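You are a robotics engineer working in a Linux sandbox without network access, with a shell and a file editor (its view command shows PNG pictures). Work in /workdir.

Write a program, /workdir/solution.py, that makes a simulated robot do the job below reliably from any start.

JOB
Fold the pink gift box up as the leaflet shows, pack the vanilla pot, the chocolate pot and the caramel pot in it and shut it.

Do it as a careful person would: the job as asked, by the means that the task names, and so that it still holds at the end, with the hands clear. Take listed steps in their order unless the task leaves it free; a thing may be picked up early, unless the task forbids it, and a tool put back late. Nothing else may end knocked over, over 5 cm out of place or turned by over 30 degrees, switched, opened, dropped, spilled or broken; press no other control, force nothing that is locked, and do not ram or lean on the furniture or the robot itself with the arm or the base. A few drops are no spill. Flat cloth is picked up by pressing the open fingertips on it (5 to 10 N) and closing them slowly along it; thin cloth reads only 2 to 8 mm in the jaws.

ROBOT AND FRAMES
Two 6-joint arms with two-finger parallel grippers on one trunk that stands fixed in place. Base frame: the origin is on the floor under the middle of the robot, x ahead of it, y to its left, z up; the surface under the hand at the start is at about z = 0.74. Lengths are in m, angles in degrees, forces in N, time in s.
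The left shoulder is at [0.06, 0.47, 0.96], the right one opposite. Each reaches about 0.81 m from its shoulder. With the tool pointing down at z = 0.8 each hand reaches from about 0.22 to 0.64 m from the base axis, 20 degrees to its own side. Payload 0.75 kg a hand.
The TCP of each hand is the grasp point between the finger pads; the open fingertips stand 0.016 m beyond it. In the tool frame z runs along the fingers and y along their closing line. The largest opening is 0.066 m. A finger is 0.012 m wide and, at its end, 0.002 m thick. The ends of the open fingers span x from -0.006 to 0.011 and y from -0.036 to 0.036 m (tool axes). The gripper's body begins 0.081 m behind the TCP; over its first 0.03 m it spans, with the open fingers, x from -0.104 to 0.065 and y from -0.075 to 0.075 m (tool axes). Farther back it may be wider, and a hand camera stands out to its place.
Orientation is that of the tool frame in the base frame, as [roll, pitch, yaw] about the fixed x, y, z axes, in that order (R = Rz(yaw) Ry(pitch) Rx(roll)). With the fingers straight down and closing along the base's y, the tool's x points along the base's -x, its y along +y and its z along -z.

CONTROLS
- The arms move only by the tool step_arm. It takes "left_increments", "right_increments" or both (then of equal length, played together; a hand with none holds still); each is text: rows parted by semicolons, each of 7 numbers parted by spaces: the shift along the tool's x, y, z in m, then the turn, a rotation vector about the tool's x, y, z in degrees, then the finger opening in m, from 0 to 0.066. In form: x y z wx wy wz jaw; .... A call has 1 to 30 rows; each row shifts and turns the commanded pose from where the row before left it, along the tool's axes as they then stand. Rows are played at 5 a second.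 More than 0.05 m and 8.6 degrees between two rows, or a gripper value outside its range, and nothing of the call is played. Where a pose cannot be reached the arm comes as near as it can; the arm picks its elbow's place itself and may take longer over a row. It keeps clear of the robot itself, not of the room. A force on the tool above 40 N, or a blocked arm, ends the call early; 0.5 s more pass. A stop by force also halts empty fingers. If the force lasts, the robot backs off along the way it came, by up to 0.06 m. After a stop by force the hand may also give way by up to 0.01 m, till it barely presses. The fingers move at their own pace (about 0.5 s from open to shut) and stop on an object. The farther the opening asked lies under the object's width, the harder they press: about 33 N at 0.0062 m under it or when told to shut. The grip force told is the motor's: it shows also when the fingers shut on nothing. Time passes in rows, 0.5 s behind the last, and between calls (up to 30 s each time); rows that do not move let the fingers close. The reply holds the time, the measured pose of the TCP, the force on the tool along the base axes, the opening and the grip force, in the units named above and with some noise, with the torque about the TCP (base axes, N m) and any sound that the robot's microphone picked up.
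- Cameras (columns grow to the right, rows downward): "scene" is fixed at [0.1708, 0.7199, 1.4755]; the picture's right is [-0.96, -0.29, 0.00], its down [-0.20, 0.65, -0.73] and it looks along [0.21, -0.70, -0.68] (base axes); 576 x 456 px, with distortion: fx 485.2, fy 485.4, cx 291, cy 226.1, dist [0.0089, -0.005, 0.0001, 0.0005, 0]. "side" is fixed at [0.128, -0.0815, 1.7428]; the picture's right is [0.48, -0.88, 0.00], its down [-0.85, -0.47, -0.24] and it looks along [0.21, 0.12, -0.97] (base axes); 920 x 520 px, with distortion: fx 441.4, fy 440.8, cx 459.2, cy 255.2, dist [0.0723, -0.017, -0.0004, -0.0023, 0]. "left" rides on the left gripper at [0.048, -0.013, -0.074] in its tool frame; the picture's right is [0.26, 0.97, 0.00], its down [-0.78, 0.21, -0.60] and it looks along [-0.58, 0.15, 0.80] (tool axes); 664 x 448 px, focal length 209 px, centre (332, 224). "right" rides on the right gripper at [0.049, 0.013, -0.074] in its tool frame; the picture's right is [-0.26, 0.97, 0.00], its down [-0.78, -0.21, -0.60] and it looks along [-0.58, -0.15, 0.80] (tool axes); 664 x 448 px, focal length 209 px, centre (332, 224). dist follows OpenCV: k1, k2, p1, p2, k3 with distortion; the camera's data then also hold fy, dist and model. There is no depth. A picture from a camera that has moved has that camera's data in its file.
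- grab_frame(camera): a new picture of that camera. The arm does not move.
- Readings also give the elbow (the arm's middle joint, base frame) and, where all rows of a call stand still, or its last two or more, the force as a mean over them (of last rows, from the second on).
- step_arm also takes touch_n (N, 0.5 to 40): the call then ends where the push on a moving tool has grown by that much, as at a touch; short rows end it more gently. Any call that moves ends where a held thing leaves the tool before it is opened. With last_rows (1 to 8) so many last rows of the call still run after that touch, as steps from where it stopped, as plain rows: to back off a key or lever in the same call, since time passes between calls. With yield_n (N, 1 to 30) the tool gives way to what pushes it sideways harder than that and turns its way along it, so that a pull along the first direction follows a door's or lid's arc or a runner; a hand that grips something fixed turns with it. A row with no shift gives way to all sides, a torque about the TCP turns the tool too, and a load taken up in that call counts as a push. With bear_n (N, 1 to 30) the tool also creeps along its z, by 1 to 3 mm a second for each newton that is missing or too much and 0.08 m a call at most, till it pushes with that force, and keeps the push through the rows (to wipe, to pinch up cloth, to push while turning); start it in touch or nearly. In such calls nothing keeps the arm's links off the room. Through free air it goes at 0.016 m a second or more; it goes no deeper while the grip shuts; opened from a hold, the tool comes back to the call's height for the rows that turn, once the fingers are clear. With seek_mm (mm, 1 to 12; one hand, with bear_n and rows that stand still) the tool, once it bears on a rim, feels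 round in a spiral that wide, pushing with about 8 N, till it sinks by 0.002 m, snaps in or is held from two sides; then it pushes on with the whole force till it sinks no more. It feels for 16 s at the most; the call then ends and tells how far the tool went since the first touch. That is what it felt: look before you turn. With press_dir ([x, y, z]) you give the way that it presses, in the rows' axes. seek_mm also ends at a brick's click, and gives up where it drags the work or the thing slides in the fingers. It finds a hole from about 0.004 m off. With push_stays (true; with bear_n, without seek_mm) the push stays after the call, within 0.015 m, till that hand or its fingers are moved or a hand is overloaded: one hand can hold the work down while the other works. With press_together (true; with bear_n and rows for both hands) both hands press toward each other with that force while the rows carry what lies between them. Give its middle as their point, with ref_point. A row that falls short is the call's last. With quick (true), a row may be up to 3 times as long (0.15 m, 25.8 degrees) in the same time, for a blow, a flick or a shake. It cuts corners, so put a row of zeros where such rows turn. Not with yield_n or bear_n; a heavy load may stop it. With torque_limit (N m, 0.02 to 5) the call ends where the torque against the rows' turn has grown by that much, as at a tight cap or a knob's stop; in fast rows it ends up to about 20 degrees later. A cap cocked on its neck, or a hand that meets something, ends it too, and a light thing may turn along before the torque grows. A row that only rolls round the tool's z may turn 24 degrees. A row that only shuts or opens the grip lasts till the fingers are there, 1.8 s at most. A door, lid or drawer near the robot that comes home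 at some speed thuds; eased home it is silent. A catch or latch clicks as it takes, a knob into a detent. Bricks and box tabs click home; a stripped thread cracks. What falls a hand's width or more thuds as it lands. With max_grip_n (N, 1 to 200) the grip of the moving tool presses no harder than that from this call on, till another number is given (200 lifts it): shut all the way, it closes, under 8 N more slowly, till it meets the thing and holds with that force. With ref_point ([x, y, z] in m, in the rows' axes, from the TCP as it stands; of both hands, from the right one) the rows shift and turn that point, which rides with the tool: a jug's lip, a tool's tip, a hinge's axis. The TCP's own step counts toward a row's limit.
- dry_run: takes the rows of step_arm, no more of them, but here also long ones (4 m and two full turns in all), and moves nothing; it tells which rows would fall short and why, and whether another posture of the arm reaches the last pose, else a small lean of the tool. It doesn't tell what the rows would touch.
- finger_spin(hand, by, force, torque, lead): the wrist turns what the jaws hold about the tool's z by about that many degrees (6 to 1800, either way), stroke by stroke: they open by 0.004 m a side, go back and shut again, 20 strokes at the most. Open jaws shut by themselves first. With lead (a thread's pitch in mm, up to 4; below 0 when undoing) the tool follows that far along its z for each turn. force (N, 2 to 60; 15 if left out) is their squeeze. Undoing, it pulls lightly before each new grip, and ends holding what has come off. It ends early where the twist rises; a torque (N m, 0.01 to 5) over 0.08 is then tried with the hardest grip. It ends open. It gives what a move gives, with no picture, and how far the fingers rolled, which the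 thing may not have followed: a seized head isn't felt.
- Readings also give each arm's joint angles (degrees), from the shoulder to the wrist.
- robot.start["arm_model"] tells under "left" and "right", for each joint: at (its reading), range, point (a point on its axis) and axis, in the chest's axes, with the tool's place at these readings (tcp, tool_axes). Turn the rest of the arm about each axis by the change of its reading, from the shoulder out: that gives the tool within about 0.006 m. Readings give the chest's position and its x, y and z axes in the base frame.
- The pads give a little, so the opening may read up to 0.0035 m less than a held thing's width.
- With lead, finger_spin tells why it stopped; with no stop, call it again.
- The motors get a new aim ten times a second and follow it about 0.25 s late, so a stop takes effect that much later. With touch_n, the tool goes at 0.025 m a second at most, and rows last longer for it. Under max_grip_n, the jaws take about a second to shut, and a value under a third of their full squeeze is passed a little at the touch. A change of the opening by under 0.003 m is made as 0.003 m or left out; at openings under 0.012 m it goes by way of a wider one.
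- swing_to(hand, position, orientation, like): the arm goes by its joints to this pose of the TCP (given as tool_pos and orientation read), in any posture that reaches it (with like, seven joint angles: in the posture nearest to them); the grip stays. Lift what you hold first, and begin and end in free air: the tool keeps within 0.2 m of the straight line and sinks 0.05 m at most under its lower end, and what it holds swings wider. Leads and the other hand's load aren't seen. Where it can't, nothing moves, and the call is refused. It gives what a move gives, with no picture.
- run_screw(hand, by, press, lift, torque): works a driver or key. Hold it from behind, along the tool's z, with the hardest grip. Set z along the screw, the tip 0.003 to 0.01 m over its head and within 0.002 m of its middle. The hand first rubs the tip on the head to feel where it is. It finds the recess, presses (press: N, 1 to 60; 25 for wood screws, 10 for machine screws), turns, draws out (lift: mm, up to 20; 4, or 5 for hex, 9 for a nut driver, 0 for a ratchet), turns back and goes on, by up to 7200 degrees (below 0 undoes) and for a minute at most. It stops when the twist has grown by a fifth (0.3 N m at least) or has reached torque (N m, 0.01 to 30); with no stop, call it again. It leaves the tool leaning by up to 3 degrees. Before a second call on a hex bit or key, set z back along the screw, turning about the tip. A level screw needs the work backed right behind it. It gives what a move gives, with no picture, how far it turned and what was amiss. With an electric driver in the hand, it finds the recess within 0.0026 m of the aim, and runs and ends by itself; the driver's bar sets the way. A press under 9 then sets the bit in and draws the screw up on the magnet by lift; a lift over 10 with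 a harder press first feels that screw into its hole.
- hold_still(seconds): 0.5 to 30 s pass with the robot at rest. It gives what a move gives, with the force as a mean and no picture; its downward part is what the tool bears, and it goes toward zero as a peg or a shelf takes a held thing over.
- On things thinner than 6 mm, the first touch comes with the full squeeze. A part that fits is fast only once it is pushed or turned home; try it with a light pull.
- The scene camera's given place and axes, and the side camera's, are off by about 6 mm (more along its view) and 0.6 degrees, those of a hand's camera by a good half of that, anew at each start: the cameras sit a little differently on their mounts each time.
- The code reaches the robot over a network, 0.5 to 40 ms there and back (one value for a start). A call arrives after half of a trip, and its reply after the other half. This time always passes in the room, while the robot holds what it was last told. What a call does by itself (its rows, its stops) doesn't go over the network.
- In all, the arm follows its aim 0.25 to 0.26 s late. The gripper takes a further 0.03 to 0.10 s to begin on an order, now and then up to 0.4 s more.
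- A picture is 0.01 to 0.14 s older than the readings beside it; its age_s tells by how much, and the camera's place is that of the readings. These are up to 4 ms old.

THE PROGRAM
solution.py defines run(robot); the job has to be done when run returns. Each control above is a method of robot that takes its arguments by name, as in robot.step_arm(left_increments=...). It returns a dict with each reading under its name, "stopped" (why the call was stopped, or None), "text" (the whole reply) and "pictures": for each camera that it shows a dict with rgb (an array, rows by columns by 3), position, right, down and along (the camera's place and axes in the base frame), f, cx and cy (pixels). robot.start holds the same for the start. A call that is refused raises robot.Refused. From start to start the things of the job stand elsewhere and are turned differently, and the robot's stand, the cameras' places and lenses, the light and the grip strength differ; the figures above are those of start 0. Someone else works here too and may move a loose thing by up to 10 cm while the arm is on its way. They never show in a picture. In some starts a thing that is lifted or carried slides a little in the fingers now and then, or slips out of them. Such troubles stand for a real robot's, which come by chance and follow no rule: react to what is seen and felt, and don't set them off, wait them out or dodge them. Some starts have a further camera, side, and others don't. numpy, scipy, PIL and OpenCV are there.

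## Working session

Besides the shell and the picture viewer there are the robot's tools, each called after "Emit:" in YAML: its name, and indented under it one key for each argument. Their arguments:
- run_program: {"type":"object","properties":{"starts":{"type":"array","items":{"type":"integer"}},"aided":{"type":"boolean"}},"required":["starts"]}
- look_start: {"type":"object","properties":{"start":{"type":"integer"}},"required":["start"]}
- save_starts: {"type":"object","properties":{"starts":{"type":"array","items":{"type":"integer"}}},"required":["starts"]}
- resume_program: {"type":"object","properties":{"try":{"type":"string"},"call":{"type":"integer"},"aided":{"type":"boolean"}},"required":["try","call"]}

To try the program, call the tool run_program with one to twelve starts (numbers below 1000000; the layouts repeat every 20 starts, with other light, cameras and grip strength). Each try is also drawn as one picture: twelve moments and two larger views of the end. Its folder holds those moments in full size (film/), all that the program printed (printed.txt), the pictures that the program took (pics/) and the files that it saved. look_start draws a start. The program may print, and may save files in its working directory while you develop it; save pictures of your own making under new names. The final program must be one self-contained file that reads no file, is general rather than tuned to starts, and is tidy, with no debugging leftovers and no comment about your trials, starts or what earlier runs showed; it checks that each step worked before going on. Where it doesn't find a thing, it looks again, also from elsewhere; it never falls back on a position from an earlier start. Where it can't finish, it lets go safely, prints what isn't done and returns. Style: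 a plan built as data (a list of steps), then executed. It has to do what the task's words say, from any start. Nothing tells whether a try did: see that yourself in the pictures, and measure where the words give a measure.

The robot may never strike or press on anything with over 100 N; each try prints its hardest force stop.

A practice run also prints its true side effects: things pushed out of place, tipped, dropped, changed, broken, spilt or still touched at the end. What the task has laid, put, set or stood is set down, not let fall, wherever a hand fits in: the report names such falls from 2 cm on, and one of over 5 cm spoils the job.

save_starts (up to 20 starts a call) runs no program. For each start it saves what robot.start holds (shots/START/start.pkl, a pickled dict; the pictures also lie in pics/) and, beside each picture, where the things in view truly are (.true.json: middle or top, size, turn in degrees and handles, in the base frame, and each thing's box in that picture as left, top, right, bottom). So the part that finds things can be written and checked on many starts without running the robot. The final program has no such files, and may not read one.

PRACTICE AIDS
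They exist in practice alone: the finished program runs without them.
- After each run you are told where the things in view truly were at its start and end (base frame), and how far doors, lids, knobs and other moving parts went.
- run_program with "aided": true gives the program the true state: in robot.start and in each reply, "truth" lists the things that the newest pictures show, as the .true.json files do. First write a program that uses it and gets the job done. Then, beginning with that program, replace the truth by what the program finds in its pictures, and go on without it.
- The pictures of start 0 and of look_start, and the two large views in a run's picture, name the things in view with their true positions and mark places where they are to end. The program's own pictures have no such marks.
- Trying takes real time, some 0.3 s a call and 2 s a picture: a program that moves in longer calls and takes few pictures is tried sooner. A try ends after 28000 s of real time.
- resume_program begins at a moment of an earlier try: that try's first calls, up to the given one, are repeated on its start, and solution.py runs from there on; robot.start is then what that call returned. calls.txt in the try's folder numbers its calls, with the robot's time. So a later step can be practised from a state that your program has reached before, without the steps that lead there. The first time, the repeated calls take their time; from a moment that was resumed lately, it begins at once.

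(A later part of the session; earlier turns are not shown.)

```bash
cd /workdir; cat dev/c3_arm.py; cat dev/dbg.py; cat dev/sk.py
```

```text
from c2_vision import *
from collections import namedtuple


# ---------------------------------------------------------------- moving

# A waypoint: the true pose of the fingertips' middle, the opening, and the force (N) to push with.
Spot = namedtuple("Spot", "pose jaw push", defaults=(None, np.zeros(3)))
JOINT_STIFFNESS = np.array([75, 240, 300, 60, 140, 15])
SAG = np.radians([0, -0.125, -0.1, -0.42, -0.2, -1.2])
FRICTION = np.radians([[0.16, 0.28, 0.25, 0.2, 0.21, 0.13], [0, 0.06, 0.04, 0, 0, 0]])


def tool_axes(yaw=0.0, lean_u=0.0, lean_v=0.0):
    """Tool axes in the box frame. At yaw 0 the jaws close along u with the camera in front;
    the leans (degrees) tip the gripper's body toward +u and +v."""
    return turn(np.radians([-lean_v, lean_u, 0.0])) @ turn((0, 0, np.radians(yaw + 90))) @ np.diag([-1.0, 1, -1])


def between(a, b, share):
    return frame(a[:3, 3] + share * (b[:3, 3] - a[:3, 3]), a[:3, :3] @ turn(share * turn_of(inv(a) @ b)))


def distance(a, b, step, swing):
    """How many steps of that length (m) and swing (degrees) lie between two poses."""
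    return max(np.linalg.norm(a[:3, 3] - b[:3, 3]) / step, np.degrees(np.linalg.norm(turn_of(inv(a) @ b))) / swing)


class Arm:
    """One arm: its readings, and commands that lead it by as much as its joints' friction holds it back."""

    def __init__(self, hand, chain, start):
        self.hand, self.chain, self.lag = hand, chain, np.zeros((2, 6))
        self.read(start)
        self.command, self.jaw, self.push, self.aim = self.pose, self.width, np.zeros(3), self.joints

    def read(self, reply):
        hand = self.hand
        axes = Rotation.from_euler("xyz", reply[hand + "_orientation"], degrees=True).as_matrix()
        self.pose = frame(reply[hand + "_tool_pos"], axes)
        self.joints = self.chain.solve(self.pose, np.radians(reply[hand + "_joint angles"])[Chain.JOINTS])[0]
        self.width, self.grip = reply[hand + "_gripper_width"], reply[hand + "_grasp_force"]
        self.force = np.array(reply[hand + "_wrist_force"])

    def dead_band(self, joints):
        """Least and greatest lead of the command at which each joint stays at rest."""
        tool, points, axes = self.chain.forward(joints)
        masses = [(0.35 * points[1] + 0.65 * points[2], 0.9, 2), ((points[2] + points[3]) / 2, 0.32, 3),
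                  ((points[3] + points[4]) / 2, 0.41, 4), ((points[4] + points[5]) / 2, 0.12, 5),
                  (apply(tool, (-0.02, 0, -0.105)), 0.95, 6)]
        load = np.array([sum(m * np.cross(c - points[j], (0, 0, -9.81)) @ axes[j] for c, m, k in masses if j < k)
                         for j in range(6)])
        sag, friction = SAG * load, FRICTION[0] + FRICTION[1] * np.abs(load)
        return np.array([sag - friction, sag + friction]) + self.lag

    def give(self, joints, push):
        """How far the joints yield when the fingertips push with that force."""
        tool, points, axes = self.chain.forward(joints)
        return np.cross(axes, (tool @ TIP)[:3, 3] - points) @ push / JOINT_STIFFNESS

    def origin(self):
        """Where the next move begins: a pushing arm goes on from its aim, a free one from where it is."""
        return self.aim if self.push.any() else self.joints

    def rows(self, path, before):
        """Text rows for a path of (joint angles, jaw, push) that begins at the given joint angles."""
        before = before + self.give(before, self.push)
        lead = self.chain.solve(self.command, before)[0] - before
        rows = []
        for self.aim, self.jaw, self.push in path:
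            give = self.give(self.aim, self.push)
            joints = self.aim + give
            low, high = self.dead_band(joints)
            lead = np.clip(np.clip(lead, low, high) + 6 * (joints - before) + 0.4 * give, low, high)
            pose = self.chain.forward(joints + lead)[0]
            pose = between(self.command, pose, 1 / max(1, distance(self.command, pose, 0.048, 8.4)))
            step = inv(self.command) @ pose
            rows.append(" ".join("%.6f" % n for n in (*step[:3, 3], *np.degrees(turn_of(step)), self.jaw)))
            self.command, before = pose, joints
        self.leading = (lead - low) / (high - low)
        return "; ".join(rows)

    def learn(self):
        """After a free move: what is left of the error is the joints' sag in this posture."""
        if np.abs(self.aim - self.joints).max() < np.radians(1.5):
            share = 0.2 + 0.5 * np.array([1 - self.leading, self.leading])
            lag = np.clip(self.lag + share * (self.aim - self.joints), -0.01, 0.01)
            low, high = self.dead_band(self.joints) - self.lag + lag
            self.lag = lag + np.outer([-0.5, 0.5], np.maximum(np.radians(0.1) - (high - low), 0))


class Rig:
    """The robot, moved in terms of where its fingertips truly are."""

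    def __init__(self, robot):
        self.robot, start = robot, robot.start
        chest = frame(start["chest position"], np.transpose(start["chest axes"]))
        self.chains = {h: Chain(start["arm_model"][h], chest) for h in HANDS}
        self.arms = {h: Arm(h, self.chains[h], start) for h in HANDS}
        self.tracker = Tracker(self.chains)
        self.fixed = [name for name in ("scene", "side") if name in start["pictures"]]
        self.reply = start

    def anchor(self, hand):
        """Rows only shift the commanded pose. A swing to where the hand is makes that pose known."""
        arm = self.arms[hand]
        goal = arm.chain.forward(arm.joints + arm.dead_band(arm.joints).mean(0))[0]
        self.take(self.robot.swing_to(hand=hand, position=goal[:3, 3].tolist(), like=self.reply[hand + "_joint angles"],
                                      orientation=Rotation.from_matrix(goal[:3, :3]).as_euler("xyz", True).tolist()))
        arm.command, arm.aim, arm.push = goal, arm.joints, np.zeros(3)

    def picture(self, camera, reply=None):
        data = (reply or self.robot.grab_frame(camera=camera))["pictures"][camera]
        return Picture(camera, data, {h: a.joints for h, a in self.arms.items()},
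                       {h: a.width for h, a in self.arms.items()})

    def tip(self, hand):
        """True pose of the point midway between the fingertips."""
        return self.tracker.tool(hand, self.arms[hand].joints) @ TIP

    def joints_for(self, hand, tip, near):
        tracker = self.tracker
        offsets = tracker.x[tracker.OFFSETS[hand]]
        joints, miss = self.chains[hand].solve(tip @ inv(TIP) @ inv(nudge(tracker.x[tracker.PLAY[hand]])), near + offsets)
        return joints - offsets, miss

    def spread_out(self, hand, way, step, swing):
        """Joint angles, opening and push, row by row, through the waypoints."""
        arm, path = self.arms[hand], []
        joints = arm.origin()
        here = Spot(self.tracker.tool(hand, joints) @ TIP, arm.jaw, arm.push)
        for spot in way:
            spot = spot._replace(jaw=here.jaw if spot.jaw is None else spot.jaw)
            count = int(max(distance(here.pose, spot.pose, step, swing), np.linalg.norm(spot.push - here.push) / 6)) + 1
            for share in np.arange(1, count + 1) / count:
                joints, miss = self.joints_for(hand, between(here.pose, spot.pose, share), joints)
                self.worst_miss = max(self.worst_miss, miss)
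                path.append((joints, spot.jaw, here.push + share * (spot.push - here.push)))
            here = spot
        return path

    def by_joints(self, hand, way):
        """Like spread_out, but each joint turns evenly: for long ways through free air."""
        arm, path = self.arms[hand], []
        joints = arm.origin()
        for spot in way:
            near = self.chains[hand].posture(spot.pose @ inv(TIP))[0]
            goal, miss = self.joints_for(hand, spot.pose, near)
            self.worst_miss = max(self.worst_miss, miss)
            poses = [arm.chain.forward(q)[0] for q in np.linspace(joints, goal, 9)]
            count = int(8 * max(distance(a, b, 30 * MM, 6.5) for a, b in zip(poses, poses[1:]))) + 1
            jaw = arm.jaw if spot.jaw is None else spot.jaw
            path += [(q, jaw, np.zeros(3)) for q in np.linspace(joints, goal, count + 1)[1:]]
            joints = goal
        return path

    def move(self, ways, step=25 * MM, swing=5.5, free=False, far=False, **options):
        """Play the hands' waypoints together. False if the robot stopped on the way."""
        self.worst_miss = 0
        paths = {hand: self.by_joints(hand, way) if far else self.spread_out(hand, way, step, swing)
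                 for hand, way in ways.items()}
        count = max(len(path) for path in paths.values())
        for path in paths.values():
            path += path[-1:] * (count - len(path))
        for first in range(0, count, 30):
            rows = {}
            for hand, path in paths.items():
                arm = self.arms[hand]
                rows[hand + "_increments"] = arm.rows(path[first:first + 30], arm.aim if first else arm.origin())
            self.take(self.robot.step_arm(**rows, **options))
            if self.reply["stopped"]:
                for arm in self.arms.values():
                    arm.command, arm.push = arm.pose, np.zeros(3)
                return False
        if free:
            for hand in ways:
                self.arms[hand].learn()
        return True

    def take(self, reply):
        self.reply = reply
        for arm in self.arms.values():
            arm.read(reply)
import pickle,sys,os,glob,time
from c3_arm import *
np.set_printoptions(suppress=True,linewidth=220,precision=1)
def tname(n): return n.replace('pink gift box ','').replace(' flap','').replace('wall top','top').replace('lid wing','wing').replace(' wall','')
def short(n): return {'front':'F','back':'B','lid':'L','tuck':'T'}.get(n) or ''.join(w[0] for w in n.split())
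def overlay(tr,p,k=1):
    im=np.clip((p.rgb[...,::-1]/255.)**.8*255,0,255).astype(np.uint8).copy()
    if not hasattr(p,'clear'): p.clear=tr.clear_view(p)
    e=cv2.Canny((p.clear*255).astype(np.uint8),50,100)>0; im[e]=(0,160,255)
    point,pixel,across,panel,on=tr.rims_in_view(p)
    for q,o in zip(pixel,on): cv2.circle(im,tuple(int(round(a*16)) for a in q),12,(255,255,0) if o else (0,255,0),-1,cv2.LINE_AA,4)
    return cv2.rotate(im,cv2.ROTATE_180) if p.camera in HANDS else im
class Spy:
    """Wraps the robot: counts calls, keeps the truth."""
    def __init__(s,robot): s.r=robot; s.start=robot.start; s.Refused=robot.Refused; s.n=0; s.th={}; s.seen=[]; s.note(robot.start)
    def note(s,r):
        if 'truth' in r: s.seen=[]
        for t in r.get('truth',[]): n=tname(t['name']); s.th[n]=t; s.seen.append(n)
    def __getattr__(s,k):
        f=getattr(s.r,k)
        def g(**kw): r=f(**kw); s.n+=1; s.note(r); return r
        return g
    def angles(s):
        b=s.th.get('pink gift box')
        if not b: return ''
        return '%d,%d,%d '%tuple(np.round(np.array(b['centre'])*1000))+'%d t%s '%(b['yaw'],b['tilt'])+' '.join(short(n)+'=%.0f'%s.th[n]['now'] for n in sorted(s.seen) if 'now' in s.th[n] and abs(s.th[n]['now'])>.5)
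class Lab(Rig):
    def __init__(s,robot,resume=None):
        s.out=open('out.txt','w',buffering=1); s.states={}; spy=Spy(robot)
        if resume:
            s.states=pickle.load(open(glob.glob(f'/workdir/runs/{resume[0]}*/states.pkl')[0],'rb'))
            st,th=pickle.loads(s.states[resume[1]]); s.__dict__.update(st); s.robot=spy; spy.n=resume[1]; [setattr(a,'lag',a.lag*np.ones((2,6))) for a in s.arms.values()]; spy.th={**th,**spy.th}; s.reply=robot.start
        else:
            Rig.__init__(s,spy); tr=s.tracker; b=spy.th['pink gift box']
            tr.reset([0,1,5],[.002,.002,.02],[*b['centre'][:2],np.radians(b['yaw'])])
            ps=[s.picture(c,spy.start) for c in HANDS]
            for p in ps: tr.seat_camera(p)
            tr.update(ps+[s.picture(c,spy.start) for c in s.fixed],45); s.resync()
    def resync(s):
        for h in HANDS: s.arms[h].lag=np.zeros((2,6)); s.anchor(h)
    def say(s,*a): print(*a,file=s.out)
    def mark(s,txt=''):
        s.states[s.robot.n]=pickle.dumps(({k:v for k,v in s.__dict__.items() if k not in('robot','out','states','reply')},s.robot.th)); pickle.dump(s.states,open('states.pkl','wb')); s.say('MARK',s.robot.n,txt)
    def P(s,p,R): return s.tracker.desk()@frame(np.array(p)*MM,R)
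    def way(s,h,way):
        return [w if isinstance(w,Spot) else Spot(s.P(w[0],w[1]),None if len(w)<3 or w[2] is None else w[2]*MM,s.F(w[3] if len(w)>3 else 0)) for w in way]
    def F(s,f): return s.tracker.desk()[:3,:3]@(np.array([0,0,-f],float) if np.isscalar(f) else np.array(f,float))
    def go(s,h,*way,quiet=False,**kw): return s.both({h:way},quiet,**kw)
    def both(s,ways,quiet=False,**kw):
        W={h:s.way(h,w) for h,w in ways.items()}; ok=s.move(W,**kw)
        for h in W:
            a=s.arms[h]
            if ok and not a.push.any():
                with open('joints.txt','a') as f: print(HANDS.index(h),*a.joints,*(a.chain.solve(a.command,a.joints)[0]-a.joints),*a.leading,*(a.aim-a.joints),file=f)
        if not ok: s.say('STOP',s.reply['stopped'][:110])
        if s.worst_miss>.001: s.say('MISS',s.worst_miss)
        snd=[l for l in s.reply['text'].split('\n') if any(w in l for w in('click','thud','sound','heard'))]
        if snd: s.say(snd)
        if not quiet:
            for h in W: s.tell(h,W[h][-1][0])
        return ok
    def settle(s,h,*way,n=3,tol=.8,**kw):
        way=s.way(h,way); s.go(h,*way,free=True,quiet=True,**kw)
        for i in range(n):
            if np.linalg.norm(s.tip(h)[:3,3]-way[-1].pose[:3,3])<tol*MM: break
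            s.go(h,way[-1],free=True,quiet=True)
        else: pass
    def tell(s,h,goal):
        D=s.tracker.desk(); t=inv(D)@s.tip(h); g=inv(D)@goal; a=s.arms[h]
        s.say(s.robot.n,h[0],'%.0f,%.0f,%.0f'%tuple(g[:3,3]/MM),'e %.1f,%.1f,%.1f'%tuple((t-g)[:3,3]/MM),'F %.0f,%.0f,%.0f'%tuple(D[:3,:3].T@a.force),'j%.1f/%.0f'%(a.width/MM,a.grip),'|',s.robot.angles())
    def look(s,*cams,loosen=(1,.3),cheat=True,widest=30):
        tr=s.tracker; ps=[s.picture(c) for c in cams]; tr.loosen(*loosen)
        if cheat:
            for n in s.robot.seen:
                if n in INDEX: tr.expect(n,s.robot.th[n]['now'],1)
            for n in INDEX:
                if n!='floor' and n not in s.robot.seen: i=5+INDEX[n]; tr.cov[i,i]+=np.radians(2)**2
            b=s.robot.th['pink gift box']
            if np.hypot(*(tr.x[:2]-b['centre'][:2]))>.004 or abs(np.degrees(tr.x[5])-b['yaw'])>1.5: tr.reset([0,1,5],[.002,.002,.02],[*b['centre'][:2],np.radians(b['yaw'])])
        for p in ps:
            if p.camera in HANDS and p.jaws[p.camera]>.06 and tr.cov[tr.MOUNT[p.camera][2],tr.MOUNT[p.camera][2]]>.0004**2: tr.seat_camera(p)
        tr.update(ps,widest)
        for p in ps: cv2.imwrite('ov_%03d_%s.png'%(s.robot.n,p.camera),overlay(tr,p))
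        s.say('look',s.robot.n,*[(p.camera+' %d/%d'%(p.found[1].sum(),len(p.found[1]))) for p in ps if hasattr(p,'found')],'box %.1f,%.1f,%.1f'%tuple(tr.x[:3]/MM),np.degrees(tr.x[5]).round(1),*['%.1f,%.1f,%.1f'%tuple((inv(tr.desk())@s.tip(h))[:3,3]/MM) for h in cams if h in HANDS],'|',s.robot.angles())
A=tool_axes
from scipy.spatial import ConvexHull
def aim(back,camera):
    z=-unit(back); x=unit(np.array(camera,float)-z*np.dot(camera,z)); return np.c_[x,np.cross(z,x),z]
def _grid(p):
    lo,hi=p.outline.min(0),p.outline.max(0); g=np.array([(a,b,CARD/2) for a in np.arange(lo[0],hi[0],.005) for b in np.arange(lo[1],hi[1],.005)])
    g=g[(g@p.outward.T<=(p.outline*p.outward).sum(1)).all(1)]
    return np.vstack([g,RIM_POINT[RIM_PANEL==INDEX[p.name]],p.outline])
GRID=[_grid(p) for p in PANELS]
def parts(jaw):
    j=(0,jaw/2,0)
    return dict(zip(['f-','f+','c-','c+','rail','d405','body','cam'],[(part+j)*(1,s,1) for part in (FINGER,CARRIAGE) for s in (-1,1)]+BODY))
def clearance(tip,jaw,angles,lim=4,skip=('f-','f+')):
    """tip pose in the desk frame; angles dict. Returns close pairs in mm."""
    P=panel_poses(np.eye(4),np.radians([angles.get(p.name,0) for p in PANELS[1:]])); T=tip@inv(TIP); out=[]
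    for n,pts in parts(jaw).items():
        E=ConvexHull(pts).equations; z=apply(T,pts)[:,2].min()/MM
        if z<lim+3 and (n not in skip or z<-1.5): out.append('%s/table %.0f'%(n,z))
        for p,g,pose in zip(PANELS,GRID,P):
            d=(apply(inv(T)@pose,g)@E[:,:3].T+E[:,3]).max(1).min()/MM-.75
            if d<(lim if n not in skip else 1): out.append('%s/%s %.0f'%(n,short(p.name) if p.name!='floor' else 'fl',d))
    return out
from dbg import *
L,R_='left','right'
cos=lambda a:np.cos(np.radians(a)); sin=lambda a:np.sin(np.radians(a))
UP=np.array([0,0,1.])
def drag(b,x=.343,y=.155,yaw=-90,f=7):
    P={L:([-185,15,0],A(0,0,5)),R_:([185,15,0],A(0,15,10))}
    up=lambda h,w,j=0,f=0:(np.add(P[h][0],(0,0,w)),P[h][1],j,f)
    b.both({h:[up(h,100,66)] for h in P},free=True,quiet=True)
    b.look(L,R_)
    b.both({h:[up(h,15)] for h in P},free=True,quiet=True)
    b.both({h:[up(h,12)] for h in P},free=True,quiet=True)
    b.both({h:[up(h,1.5),up(h,1.5,0,f)] for h in P},step=.006)
    tr=b.tracker; D=tr.desk(); G=frame((x,y,D[2,3]),turn((0,0,np.radians(yaw))))
    loc={h:inv(D)@b.tip(h) for h in P}
    n=int(distance(D,G,.005,1.5))+1
    def push(h): return unit((G@loc[h]-D@loc[h])[:3,3])*.7*f-UP*f
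    b.both({h:[Spot(between(D,G,k/n)@loc[h],0,push(h)) for k in range(0,n+1)]+[Spot(G@loc[h],0,-UP*f)] for h in P})
    a,c=b.tip(L)[:3,3],b.tip(R_)[:3,3]; d=c-a; m=(a+c)/2; yaw=np.arctan2(d[1],d[0]); m=m-turn((0,0,yaw))@(0,.015,0)
    tr.reset([0,1,5],[.003,.003,.03],[m[0],m[1],yaw]); b.say('guess',m*1000,np.degrees(yaw))
    b.both({h:[up(h,1.5),up(h,15),up(h,100,66)] for h in P},quiet=True)
    b.look(L,R_)
def hold(b,h,at,R,f=15):
    b.go(h,([*at,70],R,0),([*at,15],R,0),free=True,quiet=True)
    b.go(h,([*at,1.5],R,0),([*at,1.5],R,0,f),step=.006)
def finger(at,out,yaw,o,z,lean=5,W=66,f=0,lean2=0):
    """the outer finger's inner tip corner at o out from `at`, z up"""
    out=np.array([*out,0.]); y=out*cos(lean)-UP*sin(lean)
    return (np.array([*at,0.])+o*out+z*UP-y*W/2,A(yaw,lean*out[0]+lean2*abs(out[1]),lean*out[1]+lean2*abs(out[0])),W,f)
def pry(b,h,at,out,yaw,ell,th,N=3,lean=4,lean2=0,W=66,gap=4):
    o3=np.array([*out,0.]); S=lambda o,z,f=0:finger(at,out,yaw,o,z,lean,W,f,lean2)
    b.settle(h,S(ell+gap,50)); b.look(h,loosen=(2,1))
    b.settle(h,S(ell+gap,8))
    b.go(h,S(ell+gap,.2),S(ell+gap,.2,3),step=.004)
    b.go(h,S(ell,.2,-UP*2-o3*(N+2)),S(ell,.2,-UP*1-o3*(N+1)),step=.002)
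    for t0 in range(0,th,15):
        b.go(h,*[S(ell*cos(t),.2+ell*sin(t),-N*(o3*cos(t)+UP*sin(t))+1*(UP*cos(t)-o3*sin(t))) for t in range(t0+3,t0+16,3)])
    return S
def stay(b,h,F,jaw=None,n=1,**kw):
    """command = measured + mid band + give(F)"""
    a=b.arms[h]; lo,hi=a.dead_band(a.joints); q=a.joints+(lo+hi)/2+a.give(a.joints,b.F(F))
    pose=a.chain.forward(q)[0]; st=inv(a.command)@pose; a.command=pose; a.aim=a.joints; a.push=np.zeros(3)
    if jaw is not None: a.jaw=jaw*MM
    rows=[" ".join("%.6f"%x for x in (*st[:3,3],*np.degrees(turn_of(st)),a.jaw))]+["0 0 0 0 0 0 %.4f"%a.jaw]*(n-1)
    b.take(b.robot.step_arm(**{h+'_increments':'; '.join(rows)},**kw))
def corner(b,h,at,out,txt=''):
    out=np.array([*out,0.]); T=inv(b.tracker.desk())@b.tip(h); y=T[:3,1]*np.sign(T[:3,1]@out); a=b.arms[h]
    p=(T[:3,3]+y*a.width/2)/MM-[*at,0]
    b.say(b.robot.n,txt,'o %.1f z %.1f lean %.1f'%(p@out,p[2],-np.degrees(y[2])),'F %.0f,%.0f,%.0f'%tuple(b.tracker.desk()[:3,:3].T@a.force),'j%.1f/%.0f'%(a.width/MM,a.grip),'|',b.robot.angles())
    return p@out,p[2]
def pry2(b,h,at,out,yaw,ell,th,grip=2,lean=3.5,lean2=0,W=66,gap=3.5):
    o3=np.array([*out,0.]); S=lambda o,z,f=0:finger(at,out,yaw,o,z,lean,W,f,lean2); C=lambda t:corner(b,h,at,out,t)
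    b.settle(h,S(ell+gap,50)); b.look(h,loosen=(2,1))
    b.settle(h,S(ell+gap,8))
    b.go(h,S(ell+gap,0),S(ell+gap,0,8),step=.004,quiet=True); C('press')
    for f in (0,-2,-4): stay(b,h,f); C('rest %d'%f)
    stay(b,h,0,jaw=20,n=4,max_grip_n=grip); o,z=C('close')
    stay(b,h,0,n=2); C('wait')
    T=b.tip(h); D=b.tracker.desk()
    for t0 in range(0,th,15):
        b.go(h,*[Spot(frame(D[:3,:3]@(o3*(cos(t)-1)+UP*sin(t))*ell*MM)@T,None,b.F(-2*o3)) for t in range(t0+3,t0+16,3)],quiet=True); C('arc')
    T=b.tip(h); b.go(h,Spot(T,.066),Spot(frame(D[:3,:3]@(o3*5+UP*10)*MM)@T),Spot(frame(D[:3,:3]@(o3*10+UP*70)*MM)@T),quiet=True); C('off')
def jaws(b,h,jaw,n=1,**kw):
    a=b.arms[h]; a.jaw=jaw*MM
    b.take(b.robot.step_arm(**{h+'_increments':'; '.join(["0 0 0 0 0 0 %.4f"%a.jaw]*n)},**kw))
def pry3(b,h,at,out,yaw,ell,th,P=6,grip=200,lean=2.5,lean2=0,W=66,gap=3.5,ws=(58,52,46)):
    o3=np.array([*out,0.]); S=lambda o,z,f=0:finger(at,out,yaw,o,z,lean,W,f,lean2); C=lambda t:corner(b,h,at,out,t)
    b.settle(h,S(ell+gap,50)); b.look(h,loosen=(2,1))
    b.settle(h,S(ell+gap,8))
    b.go(h,S(ell+gap,0),S(ell+gap,0,8),step=.004,quiet=True); o,z=C('press')
    b.go(h,S(ell+gap,z,P),quiet=True); C('P')
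    for w in ws: jaws(b,h,w,max_grip_n=grip); C('close')
    a=b.arms[h]; T=b.tip(h); D=b.tracker.desk()
    k=(b.tracker.tool(h,a.aim)@TIP)[:3,3]-T[:3,3]; k[2]=0; T=frame(k)@T
    for t0 in range(0,th,15):
        b.go(h,*[Spot(frame(D[:3,:3]@(o3*(cos(t)-1)+UP*sin(t))*ell*MM)@T,None,b.F(-.1*o3)) for t in range(t0+3,t0+16,3)],quiet=True); C('arc')
    T=b.tip(h); b.go(h,Spot(T,.066),Spot(frame(D[:3,:3]@(o3*5+UP*10)*MM)@T),Spot(frame(D[:3,:3]@(o3*10+UP*70)*MM)@T),quiet=True); C('off')
def pry4(b,h,at,out,yaw,ell,th,P=6,grip=6,lean=5,lean2=0,W=66,gap=3.5,Wc=26):
    o3=np.array([*out,0.]); S=lambda o,z,f=0:finger(at,out,yaw,o,z,lean,W,f,lean2); C=lambda t:corner(b,h,at,out,t)
    b.settle(h,S(ell+gap,50)); b.look(h,loosen=(2,1))
    b.settle(h,S(ell+gap,8))
    b.go(h,S(ell+gap,0),S(ell+gap,0,P),step=.004,quiet=True); o,z=C('press')
    jaws(b,h,Wc,n=8,max_grip_n=grip); C('close')
    jaws(b,h,Wc,n=3); C('close')
    a=b.arms[h]; D=b.tracker.desk(); T=b.tracker.tool(h,a.aim)@TIP
    for t0 in range(0,th,15):
        b.go(h,*[Spot(frame(D[:3,:3]@(o3*(cos(t)-1)+UP*sin(t))*ell*MM)@T,None,b.F(-.1*o3)) for t in range(t0+3,t0+16,3)],quiet=True); C('arc')
    T=b.tip(h); b.go(h,Spot(T,.066),Spot(frame(D[:3,:3]@(o3*5+UP*10)*MM)@T),Spot(frame(D[:3,:3]@(o3*10+UP*70)*MM)@T),quiet=True,max_grip_n=200); C('off')
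def tangent(b,h,toward):
    """unit soft direction (desk frame) on the side of `toward`, and its cosine"""
    r=b.tip(h)[:3,3]-b.chains[h].points[0]; t=b.tracker.desk()[:3,:3].T@unit(np.cross(UP,r)); c=t@toward
    return t*np.sign(c),abs(c)
def pry5(b,h,at,out,yaw,arc,P=4,N=3,lean=3,lean2=0,roll=0,W=66,gap=2.5,look=True):
    """at: the point of the edge; arc: list of (shift vector mm) of the edge"""
    o3=np.array([*out,0.]); C=lambda t:corner(b,h,at,out,t)
    def S(d,f=0,r=0):
        p,R,w,f=finger(at,out,yaw,0,0,lean,W,f,lean2); c=np.array([*at,0.]); Q=turn(o3*np.radians(r))
        return (c+Q@(p-c)+d,Q@R,w,f)
    if look: b.settle(h,S(o3*gap+UP*40),n=1); b.look(h,loosen=(1,.5))
    b.settle(h,S(o3*gap+UP*8),n=2)
    b.go(h,S(o3*gap),S(o3*gap-UP,P),step=.004,quiet=True); o,z=C('press')
    t,c=tangent(b,h,-o3); Ft=t*N/c; d0=o3*gap+t*gap/c
    way=[S(d0-UP,Ft-UP*P),S(d0-UP,Ft-UP*P),S(d0-UP,Ft-UP*P*.66),S(d0-UP,Ft-UP*P*.33),S(d0-UP,Ft),S(d0,Ft),S(d0+UP,Ft),S(d0+UP*2,Ft)]
    way+=[S(d0+a,Ft,roll*min(1,(i+1)/3)) for i,a in enumerate(arc)]
    b.go(h,*way,quiet=True,swing=8.4); C('up')
    return S,d0
def arc(out,ell,ts): return [(np.array([*out,0.])*(cos(t)-1)+UP*sin(t))*ell for t in ts]
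def stroke2(b,h,at,out,yaw,roll,grip=6,press=14,Wo=66,gap=2.5,a0=-1.3,lean2=0):
    """at: point of the free edge"""
    out=np.array([*out,0.]); heel=np.array([*at,1.5])+out*(gap-Wo-2)
    def S(W,a,lift=0,jaw=None,f=0,slip=0):
        y=out*cos(a)+UP*sin(a); Q=turn(np.cross(out,UP)*np.radians(a))
        return (heel+out*slip+y*(2+W/2)+lift*UP,Q@A(yaw,lean2*abs(out[1]),lean2*abs(out[0])),W if jaw is None else jaw,f)
    def C(t):
        T=inv(b.tracker.desk())@b.tip(h); y=T[:3,1]*np.sign(T[:3,1]@out); a=b.arms[h]; p=[(T[:3,3]+s*y*a.width/2)/MM-[*at,0] for s in (-1,1)]
        b.say(b.robot.n,t,'in %.1f,%.1f out %.1f,%.1f'%(p[0]@out,p[0][2],p[1]@out,p[1][2]),'F %.0f,%.0f,%.0f'%tuple(b.tracker.desk()[:3,:3].T@a.force),'j%.1f/%.0f'%(a.width/MM,a.grip),'|',b.robot.angles())
    b.settle(h,S(Wo,a0,45,jaw=66),n=1); b.look(h,loosen=(3,1.5))
    b.settle(h,S(Wo,a0,8),n=2)
    b.go(h,S(Wo,a0,0),S(Wo,a0,-1.5,f=press),step=.004,quiet=True); C('press')
    jaws(b,h,Wo-22,n=4,max_grip_n=grip); C('pinch')
    W=b.arms[h].width/MM; sl=(Wo-W)/2
    if W>Wo-12:
        b.go(h,*[S(W,a,-1.5,jaw=Wo-22,f=press,slip=sl) for a in np.linspace(a0,roll,int(roll/2.5)+1)[1:]],quiet=True); C('roll')
    else: roll=a0
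    b.go(h,S(W,roll,0,jaw=66,slip=sl),S(W,roll,4,jaw=66,slip=sl),S(W,roll,15,jaw=66,slip=sl+5),S(Wo,0,60,jaw=66),quiet=True,max_grip_n=200); C('off')
def tips(b,h,at,out,t):
    T=inv(b.tracker.desk())@b.tip(h); y=T[:3,1]*np.sign(T[:3,1]@out); a=b.arms[h]; p=[(T[:3,3]+s*y*a.width/2)/MM-[*at,0] for s in (-1,1)]
    b.say(b.robot.n,t,'in %.1f,%.1f out %.1f,%.1f'%(p[0]@out,p[0][2],p[1]@out,p[1][2]),'F %.0f,%.0f,%.0f'%tuple(b.tracker.desk()[:3,:3].T@a.force),'j%.1f/%.0f'%(a.width/MM,a.grip),'|',b.robot.angles())
    return p
def stroke3(b,h,at,out,yaw,roll,grip=8,press=14,Wo=66,gap=2.5,a0=-1.3,part=15):
    out=np.array([*out,0.]); heel=np.array([*at,1.5])+out*(gap-Wo-2); C=lambda t:tips(b,h,at,out,t)
    def S(W,a,lift=0,jaw=None,f=0,slip=0):
        y=out*cos(a)+UP*sin(a); Q=turn(np.cross(out,UP)*np.radians(a))
        return (heel+out*slip+y*(2+W/2)+lift*UP,Q@A(yaw),W if jaw is None else jaw,f)
    b.settle(h,S(Wo,a0,45,jaw=66),n=1); b.look(h,loosen=(3,1.5))
    b.settle(h,S(Wo,a0,8),n=2)
    b.go(h,S(Wo,a0,0),S(Wo,a0,-1.5,f=press),step=.004,quiet=True); C('press')
    jaws(b,h,Wo-22,n=4,max_grip_n=grip); C('pinch')
    W=b.arms[h].width/MM; sl=(Wo-W)/2
    for a in np.arange(0,roll,part):
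        b.go(h,*[S(W,t,-1.5,jaw=Wo-22,f=press,slip=sl) for t in np.arange(a+2.5,a+part+.1,2.5)],quiet=True,bear_n=press); C('roll')
        if a==0: b.say(b.reply['text'][:420].replace('\n',' ; '))
    b.go(h,S(W,roll,-1.5,jaw=66,slip=sl,f=press),S(W,roll,0,jaw=66,slip=sl),S(W,roll,4,jaw=66,slip=sl),S(W,roll,15,jaw=66,slip=sl+5),S(Wo,0,60,jaw=66),quiet=True,max_grip_n=200); C('off')
    b.tell(h,b.P(*S(Wo,0,60)[:2]))
def stroke4(b,h,at,out,yaw,roll,grip=8,press=14,Wo=66,gap=2.5,a0=-1.3,parts=((-.3,.2),(1,.25),(3,.5),(8,1),(20,2.5)),look=True,shut=12,bear=False):
    out=np.array([*out,0.]); heel=np.array([*at,1.5])+out*(gap-Wo-2); C=lambda t:tips(b,h,at,out,t)
    def S(W,a,lift=0,jaw=None,f=0,slip=0):
        y=out*cos(a)+UP*sin(a); Q=turn(np.cross(out,UP)*np.radians(a))
        return (heel+out*slip+y*(2+W/2)+lift*UP,Q@A(yaw),W if jaw is None else jaw,f)
    b.settle(h,S(Wo,a0,45,jaw=66),n=1)
    if look: b.look(h,loosen=(3,1.5))
    b.settle(h,S(Wo,a0,8),n=2)
    b.go(h,S(Wo,a0,0),S(Wo,a0,-1.5,f=press),step=.004,quiet=True); C('press')
    jaws(b,h,Wo-shut,n=4,max_grip_n=grip); C('pinch')
    W=Wo-gap-1; sl=0; a=a0
    for end,rate in parts:
        b.go(h,*[S(W,t,-1.5,jaw=Wo-shut,f=press,slip=sl) for t in np.linspace(a,end,int((end-a)/rate)+2)[1:]],quiet=True,**(dict(bear_n=press) if bear else {})); C('roll %.1f'%end); a=end
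        if b.arms[h].width/MM<Wo-shut+1: break
    b.go(h,S(W,a,-1.5,jaw=66,slip=sl,f=press),S(W,a,0,jaw=66,slip=sl),S(W,a,4,jaw=66,slip=sl),S(W,a,15,jaw=66,slip=sl+5),S(Wo,0,60,jaw=66),quiet=True,max_grip_n=200); C('off')
```

```bash
cd /workdir; cat dev/s3.py; cat dev/off.py; cat dev/t1.py; cat solution.py; cat dev/last.sh dev/show.py
```

```text
from dbg import *
from sk import L,R_,cos,sin,UP,drag,jaws,tips
X=np.array([1.,0,0]); SIDE={L:-1,R_:1}
def ramp(a,b,rate): return np.linspace(a,b,int(abs(b-a)/rate)+2)[1:]
def lifted(spot,d): return (np.add(spot[0],d if not np.isscalar(d) else (0,0,d)),)+tuple(spot[1:])
def back_off(spot,d): return (spot[0]-d*spot[1][:,2],)+tuple(spot[1:3])
def pry(b,h,edge,out,yaw,roll,grip,press):
    out=np.array([*out,0.]); heel=np.array([*edge,0])+out*(2.5-66); C=lambda t:tips(b,h,edge,out,t)
    def S(W,a,lift=0,jaw=None,f=0):
        y=out*cos(a)+UP*sin(a); Q=turn(np.cross(out,UP)*np.radians(a))
        return (heel-2*out+y*(2+W/2)+lift*UP,Q@A(yaw),W if jaw is None else jaw,f)
    b.settle(h,S(66,-1.3,50),n=1,max_grip_n=grip)
    b.look(h,loosen=(3,1.5))
    b.settle(h,S(66,-1.3,9),n=2)
    b.go(h,S(66,-1.3,1.5),S(66,-1.3,f=press),step=.004,quiet=True); C('press')
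    jaws(b,h,42,n=4); C('pinch')
    W=b.arms[h].width/MM; a=-1.3; ok=W>55
    for angles in (np.r_[ramp(-1.3,1,.25),ramp(1,3,.5),ramp(3,14,1)],ramp(14,roll,1.5)):
        if not ok: break
        b.go(h,*[S(W-7*(t/42)**2,t,jaw=42,f=press) for t in angles],quiet=True); a=angles[-1]; C('roll %.0f'%a)
        ok=b.arms[h].width/MM>47
    if ok: b.go(h,*[S(W-7*(a/42)**2,a,jaw=42,f=press)]*20,quiet=True)
    W=b.arms[h].width/MM; Wo=min(66,W+7)
    b.go(h,S(W,a,0.5,jaw=W,f=press*.3),S(Wo,a,4),S(Wo,a,10),S(Wo,a*.5,45),S(66,0,80),quiet=True); C('off')
    return ok
def wall_frame(wall,t):
    m=1 if wall=='back' else -1
    return np.array([0,m*51,.75]),np.array([0,m*cos(t),sin(t)]),np.array([0,-m*sin(t),cos(t)])
def presser(wall,t,gap=0,f=0):
    o,e,n=wall_frame(wall,t)
    return (o+75*X+42*e-(2.5+gap)*n,A(-80,20,10 if wall=='back' else -8),0,f*n)
def take_over(b,wall,t):
    b.go(R_,lifted(presser(wall,t,12),60),far=True,free=True,quiet=True)
    b.settle(R_,presser(wall,t,8),n=1)
    b.go(R_,presser(wall,t,0,2),step=.004)
def press_over(b,wall,t,top):
    b.go(R_,*[presser(wall,a,0,4) for a in ramp(t,top,3)])
    b.take(b.robot.hold_still(seconds=8))
    b.go(R_,*[presser(wall,a,0,1) for a in ramp(top,100,4)],presser(wall,97,10),lifted(presser(wall,97,25),(70,0,60)))
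def flat(b,h,edge,out,yaw,roll,grip,press):
    for k in range(4):
        if pry(b,h,edge,out,yaw,roll,grip,press): return
def front_push(t,gap=0,f=0):
    o,e,n=wall_frame('front',t); R=A(0,-8,0)
    p=o+55.8*e-13.3*wall_frame('front',max(t,110))[1]+(-45,np.interp(t,[20,60],[-4,-5.5])-gap,np.interp(t,[110,150],[0,1]))
    return (p,R,0,f*n)
def fold_front(b,t0=17,top=153):
    p,R,W,_=front_push(t0,10)
    b.go(L,(p+(0,0,70),R,0),far=True,free=True,quiet=True); b.look(L,loosen=(2,1))
    b.settle(L,(p+(0,0,15),R,0),n=0); b.settle(L,(p,R,0),n=1)
    for a,c in ((t0-2,45),(45,70),(70,110),(110,140),(140,top)):
        if not b.go(L,*[front_push(t,0,np.interp(t,[20,160],[1,4])) for t in ramp(a,c,3)]): return
    b.take(b.robot.hold_still(seconds=8))
    b.go(L,*[front_push(t,0,1) for t in ramp(top,100,4)],front_push(97,10),lifted(front_push(97,15),70))
def wall_axes(t,tilt,rise=0):
    e=np.array([0,cos(t),sin(t)]); n=np.cross(X,e)
    return aim(cos(rise)*(sin(tilt)*e-cos(tilt)*X)+sin(rise)*n,e),e,n
def under(t,u=-80,s=115,w=6,W=60):
    R,e,n=wall_axes(t,np.interp(t,[0,90],[0,35]),np.interp(t,[0,45,90],[36,18,12])); y=R[:,1]*np.sign(R[:,1]@n)
    return (np.array([u,51,w*cos(min(t,90))])+s*e+y*W/2,R,W)
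def ear_grip(t,W=0,out=0,u=-134,s=26,tilt=45):
    R,e,n=wall_axes(t,tilt); return (np.array([u,51,.75])+s*e-out*R[:,2],R,W)
def press_on(b,h,at,R,f=14):
    b.go(h,([*at,130],R,0),far=True,free=True,quiet=True)
    b.go(h,([*at,15],R,0),free=True,quiet=True)
    b.go(h,([*at,1.5],R,0),([*at,1,],R,0,f),step=.006)
def raise_back(b):
    b.go(L,lifted(under(0,-170),(0,0,90)),far=True,free=True,quiet=True)
    b.settle(L,lifted(under(0,-165),30),n=1); b.look(L,loosen=(2,1))
    Rh=A(180,22,-18); press_on(b,R_,(75,0),Rh)
    b.settle(L,under(0,-160))
    b.go(L,under(0,-80),step=.008)
    for t0 in (0,30,60):
        b.go(L,*[under(t) for t in range(t0+5,t0+31,5)])
    b.take(b.robot.hold_still(seconds=8))
    b.go(L,*[under(t) for t in range(85,45,-5)],under(50,-190),lifted(under(50,-210),40))
    b.go(R_,([75,0,1.5],Rh,0),([75,-5,30],Rh,0),([100,-30,130],Rh,0),([280,-30,170],Rh,0))
def overfold_back(b,t0=55,top=132):
    b.go(L,ear_grip(t0,50,70),far=True,free=True,quiet=True); b.look(L,loosen=(2,1))
    b.settle(L,ear_grip(t0,50,30),n=1)
    b.settle(L,ear_grip(t0,50),n=1)
    b.go(L,*[ear_grip(t0,W) for W in (35,20,10,0,0,0)],max_grip_n=200)
    for a,c in ((t0,90),(90,115),(115,top)):
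        b.go(L,*[ear_grip(t) for t in ramp(a,c,4)])
    b.mark()
    take_over(b,'back',top-2)
    b.go(L,ear_grip(top,10),ear_grip(top,10,20),ear_grip(top,14,70))
    b.go(L,lifted(ear_grip(top,14,70),(-50,0,40)))
    press_over(b,'back',top-2,153)
def ear_push(h,wall,t,phi,r=39):
    k=SIDE[h]; m=1 if wall=='back' else -1; o,e,n=wall_frame(wall,t)
    r=np.interp(phi,[0,50],[r+2,r]); s=np.interp(phi,[0,90],[22,13])
    p=o+k*103.5*X+s*e+r*(k*X*cos(phi)+n*sin(phi))
    W=np.interp(phi,[10,70,100,115],[60 if m>0 else 40,25,20,0])
    R=A(-k*np.interp(phi,[0,150],[88,75 if h==L else 62]),k*np.interp(phi,[20,150],[28,34] if m>0 else [24,30]),np.interp(phi,[0,60,130],[-4,-12,-25] if m>0 else [-6,-2,8]))
    y=R[:,1]*np.sign(R[:,1]@n)
    return (p+y*W/2,R,W)
def fold_ear(b,h,wall,top=132):
    t=b.robot.th[wall]['now']; S=lambda phi:ear_push(h,wall,t,phi); k=SIDE[h]; p,R,W=S(-14)
    b.go(h,(p-60*R[:,2],R,W),far=True,free=True,quiet=True)
    b.look(h,loosen=(2,1))
    b.settle(h,(p-30*R[:,2],R,W),n=0); b.settle(h,S(-14),n=1)
    for a,c in ((-14,20),(20,60),(60,100),(100,top)):
        if not b.go(h,*[S(x) for x in ramp(a,c,8)],free=True): return
    b.take(b.robot.hold_still(seconds=8))
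    p,R,W=S(90); b.go(h,*[S(a)[:2] for a in ramp(top,90,10)],(p-55*R[:,2],R),(p-80*R[:,2]+(k*50,-20,10),R),free=True)
def e2(a): return np.array([cos(a),sin(a)])
def inner_point(to,ab,r): return np.array([105.8,.75])+55.9*e2(to)+5*e2(to+5)+r*e2(ab)
def end_spot(h,o,w,W,lean,jaw=None):
    k=SIDE[h]; lv=np.interp(lean,[0,30],[-9,0]) if h==L else np.interp(o,[75,150],[-22,-4]) if lean>5 else -22
    p=np.array([k*(o+W/2*cos(lean)),-12,w-W/2*sin(lean)])
    return (p,turn((0,k*np.radians(lean),0))@A(0 if h==L else 180,0,lv),W if jaw is None else jaw)
def outer_tip(h,p,W,lean,jaw=None): return end_spot(h,*(np.array(p)-W*e2(-lean)),W,lean,jaw)
def lift_end(b,h,top=80):
    p,R,W=outer_tip(h,(230,7),30,27)
    b.go(h,(p+(0,0,110),R,W),far=True,free=True,quiet=True); b.look(h,loosen=(2,1))
    b.settle(h,(p+(0,0,15),R,W),n=0); b.settle(h,(p,R,W),n=1)
    b.go(h,*[outer_tip(h,inner_point(np.interp(a,[25,63],[0,4]),a,54.3)-17*e2(63),30,27) for a in ramp(22,63,4)])
    g=inner_point(4,63,39)
    b.go(h,*[outer_tip(h,g,W,27) for W in (20,10,1)],end_spot(h,*g,0,27),end_spot(h,*g,0,27),max_grip_n=200)
    S=lambda to:end_spot(h,*inner_point(to,np.interp(to,[4,40,80],[63,75,90]),39),0,90-np.interp(to,[4,40,80],[63,75,90]))
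    b.go(h,*[S(t) for t in ramp(4,45,4)]); b.go(h,*[S(t) for t in ramp(45,top,4)])
    b.take(b.robot.hold_still(seconds=8))
    p,R,W=S(48); b.go(h,*[S(t) for t in ramp(top,48,6)],(p,R,40),(p-40*R[:,2],R,40))
END_PATH=[(170,74,0,25),(150,84,0,27),(130,90,0,30),(112,91,20,36),(96,87,45,44),(83,77,54,44),(74,66,46,34),(69,55,41,20),(69,44,39,8),(73,35,35,0),(79,28,29,0),(85,23,23,0),(92,20,16,0)]
def close_end(b,h):
    p,R,W=end_spot(h,195,72,0,25)
    b.go(h,(p+(0,0,60),R,0),(p,R,0),free=True)
    for i,P in enumerate(END_PATH):
        if not b.go(h,end_spot(h,*P),step=.006,swing=4,free=i<7,quiet=i<5): return
        if i==7: b.mark()
    b.mark(); b.look(h)
    b.go(h,end_spot(h,100,18,6,0,0),end_spot(h,100,18,6,0,0),end_spot(h,100,18,6,0,0))
    b.go(h,end_spot(h,100,18,6,0,24),end_spot(h,100,110,6,0,24))
from dbg import *
from sk import L,R_,cos,sin,UP
class Off(Lab):
    def __init__(s,run,call,pose=None):
        st,th=pickle.loads(pickle.load(open(glob.glob(f'/workdir/runs/{run}*/states.pkl')[0],'rb'))[call]); s.__dict__.update(st)
        if pose: s.tracker.x[[0,1,5]]=pose[0],pose[1],np.radians(pose[2])
        s.q={h:np.radians([50,10,84,0,86,50]) for h in HANDS}
    def chk(s,h,p,R,jaw,angles,lim=4,skip=('f-','f+')):
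        T=frame(np.array(p)*MM,R); q,miss=s.chains[h].posture(s.tracker.desk()@T@inv(TIP))
        B=s.tracker.desk()@T@inv(TIP); xm=min(apply(B,pts)[:,0].min() for pts in parts(jaw*MM).values())
        return 'miss %.0f q %s xmin %.0f '%(miss/MM,','.join('%.0f'%a for a in np.degrees(q)),xm/MM)+' '.join(clearance(T,jaw*MM,angles,lim,skip))
def hands_gap(Ta,ja,Tb,jb):
    """rough least distance (mm) between the two hands"""
    best=(1e9,)
    for na,pa in parts(ja*MM).items():
        for nb,pb in parts(jb*MM).items():
            a,b=apply(Ta@inv(TIP),pa),apply(Tb@inv(TIP),pb); d=(a[:,None]-b[None]).reshape(-1,3)
            g=ConvexHull(d).equations[:,3].max()/MM
            best=min(best,(round(g),na,nb))
    return best

def margin(tip,jaw,angles,skip=()):
    P=panel_poses(np.eye(4),np.radians([angles.get(p.name,0) for p in PANELS[1:]])); T=tip@inv(TIP); best=(99,)
    for n,pts in parts(jaw*MM).items():
        E=HULL(n,jaw,pts)
        if n[0]!='f': best=min(best,(apply(T,pts)[:,2].min()/MM,n,'table'))
        for p,g,pose in zip(PANELS,GRID,P):
            if n[0]=='f' and p.name in skip: continue
            best=min(best,((apply(inv(T)@pose,g)@E[:,:3].T+E[:,3]).max(1).min()/MM-.75,n,p.name))
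    return best
_h={}
def HULL(n,jaw,pts):
    if (n,jaw) not in _h: _h[n,jaw]=np.unique(ConvexHull(pts).equations.round(6),axis=0)
    return _h[n,jaw]
def reach(b,h,T):
    """IK miss, wrist distance, joint angles"""
    q,miss=b.chains[h].posture(b.tracker.desk()@T@inv(TIP)); return miss/MM,np.degrees(q)
import sys; sys.path.insert(0,'/workdir/dev')
from off import *
from s2 import *
b=Off('038',194)
for B in (68,78):
  ang={'back':B,'front':B,'left wing':19,'left back ear':85,'left front ear':85,'right inner':25}
  for P in END_PATH[6:]+[(100,18,6,0)]:
    p,R,W=end_spot(L,*P); print(B,P,b.chk(L,p,R,W,ang))
import sys; sys.path.insert(0,'/workdir/dev')
from s3 import *
def run(robot):
    b=Lab(robot,('045',28)); Rh=A(-70,22,-10)
    fold_front(b); b.mark(); out=b.out; b.out=open('more.txt','w')
    flat(b,L,(-146.8,169),(-1,0),0,28,6,18); b.mark()
    flat(b,L,(-221,22),(-1,0),0,42,6,16); b.mark()
    b.go(R_,([75,25,1.5],Rh,0),([75,25,30],Rh,0),([100,0,130],Rh,0),([330,0,200],A(0,15,0)),quiet=True)
    b.go(L,([0,0,160],A(0)),quiet=True)
    flat(b,L,(221,-22),(1,0),0,42,6,18); b.out=out; b.mark()
    raise_back(b); b.mark()
    overfold_back(b); b.mark()
#!/bin/bash
cd /workdir; d=$(ls -d runs/* | tail -1); grep -v -E "^look" $d/out.txt | sed -E 's/ (ri|lw|rw)=[0-9-]+//g' | cut -c1-${1:-150}; head -20 $d/printed.txt
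import sys,glob,cv2,numpy as np,os
sys.path.insert(0,'/workdir/dev')
from mont import mont
# usage: show.py [run|last] cols width idx...
a=sys.argv[1:]; run=sorted(glob.glob('/workdir/runs/*'))[-1] if a[0]=='last' else '/workdir/runs/'+a[0]
fs=sorted(f for f in glob.glob(run+'/pics/*.png') if not os.path.basename(f).startswith('000'))
if len(a)>3:
    if a[3].isalpha(): fs=[f for f in fs if a[3] in f]; a=a[:3]+a[4:]
if len(a)>3: fs=[fs[int(i)] for i in a[3:]]
ims=[]
for f in fs:
    i=cv2.imread(f)
    if 'left' in f or 'right' in f: i=cv2.rotate(i,cv2.ROTATE_180)
    i=np.clip((i/255.)**.8*255,0,255).astype(np.uint8)
    cv2.putText(i,os.path.basename(f)[:-4],(5,20),0,.6,(0,255,0),2); ims.append(i)
cv2.imwrite('/workdir/dev/t.png',mont(ims,int(a[1]),int(a[2]))); print(run,len(fs))
```

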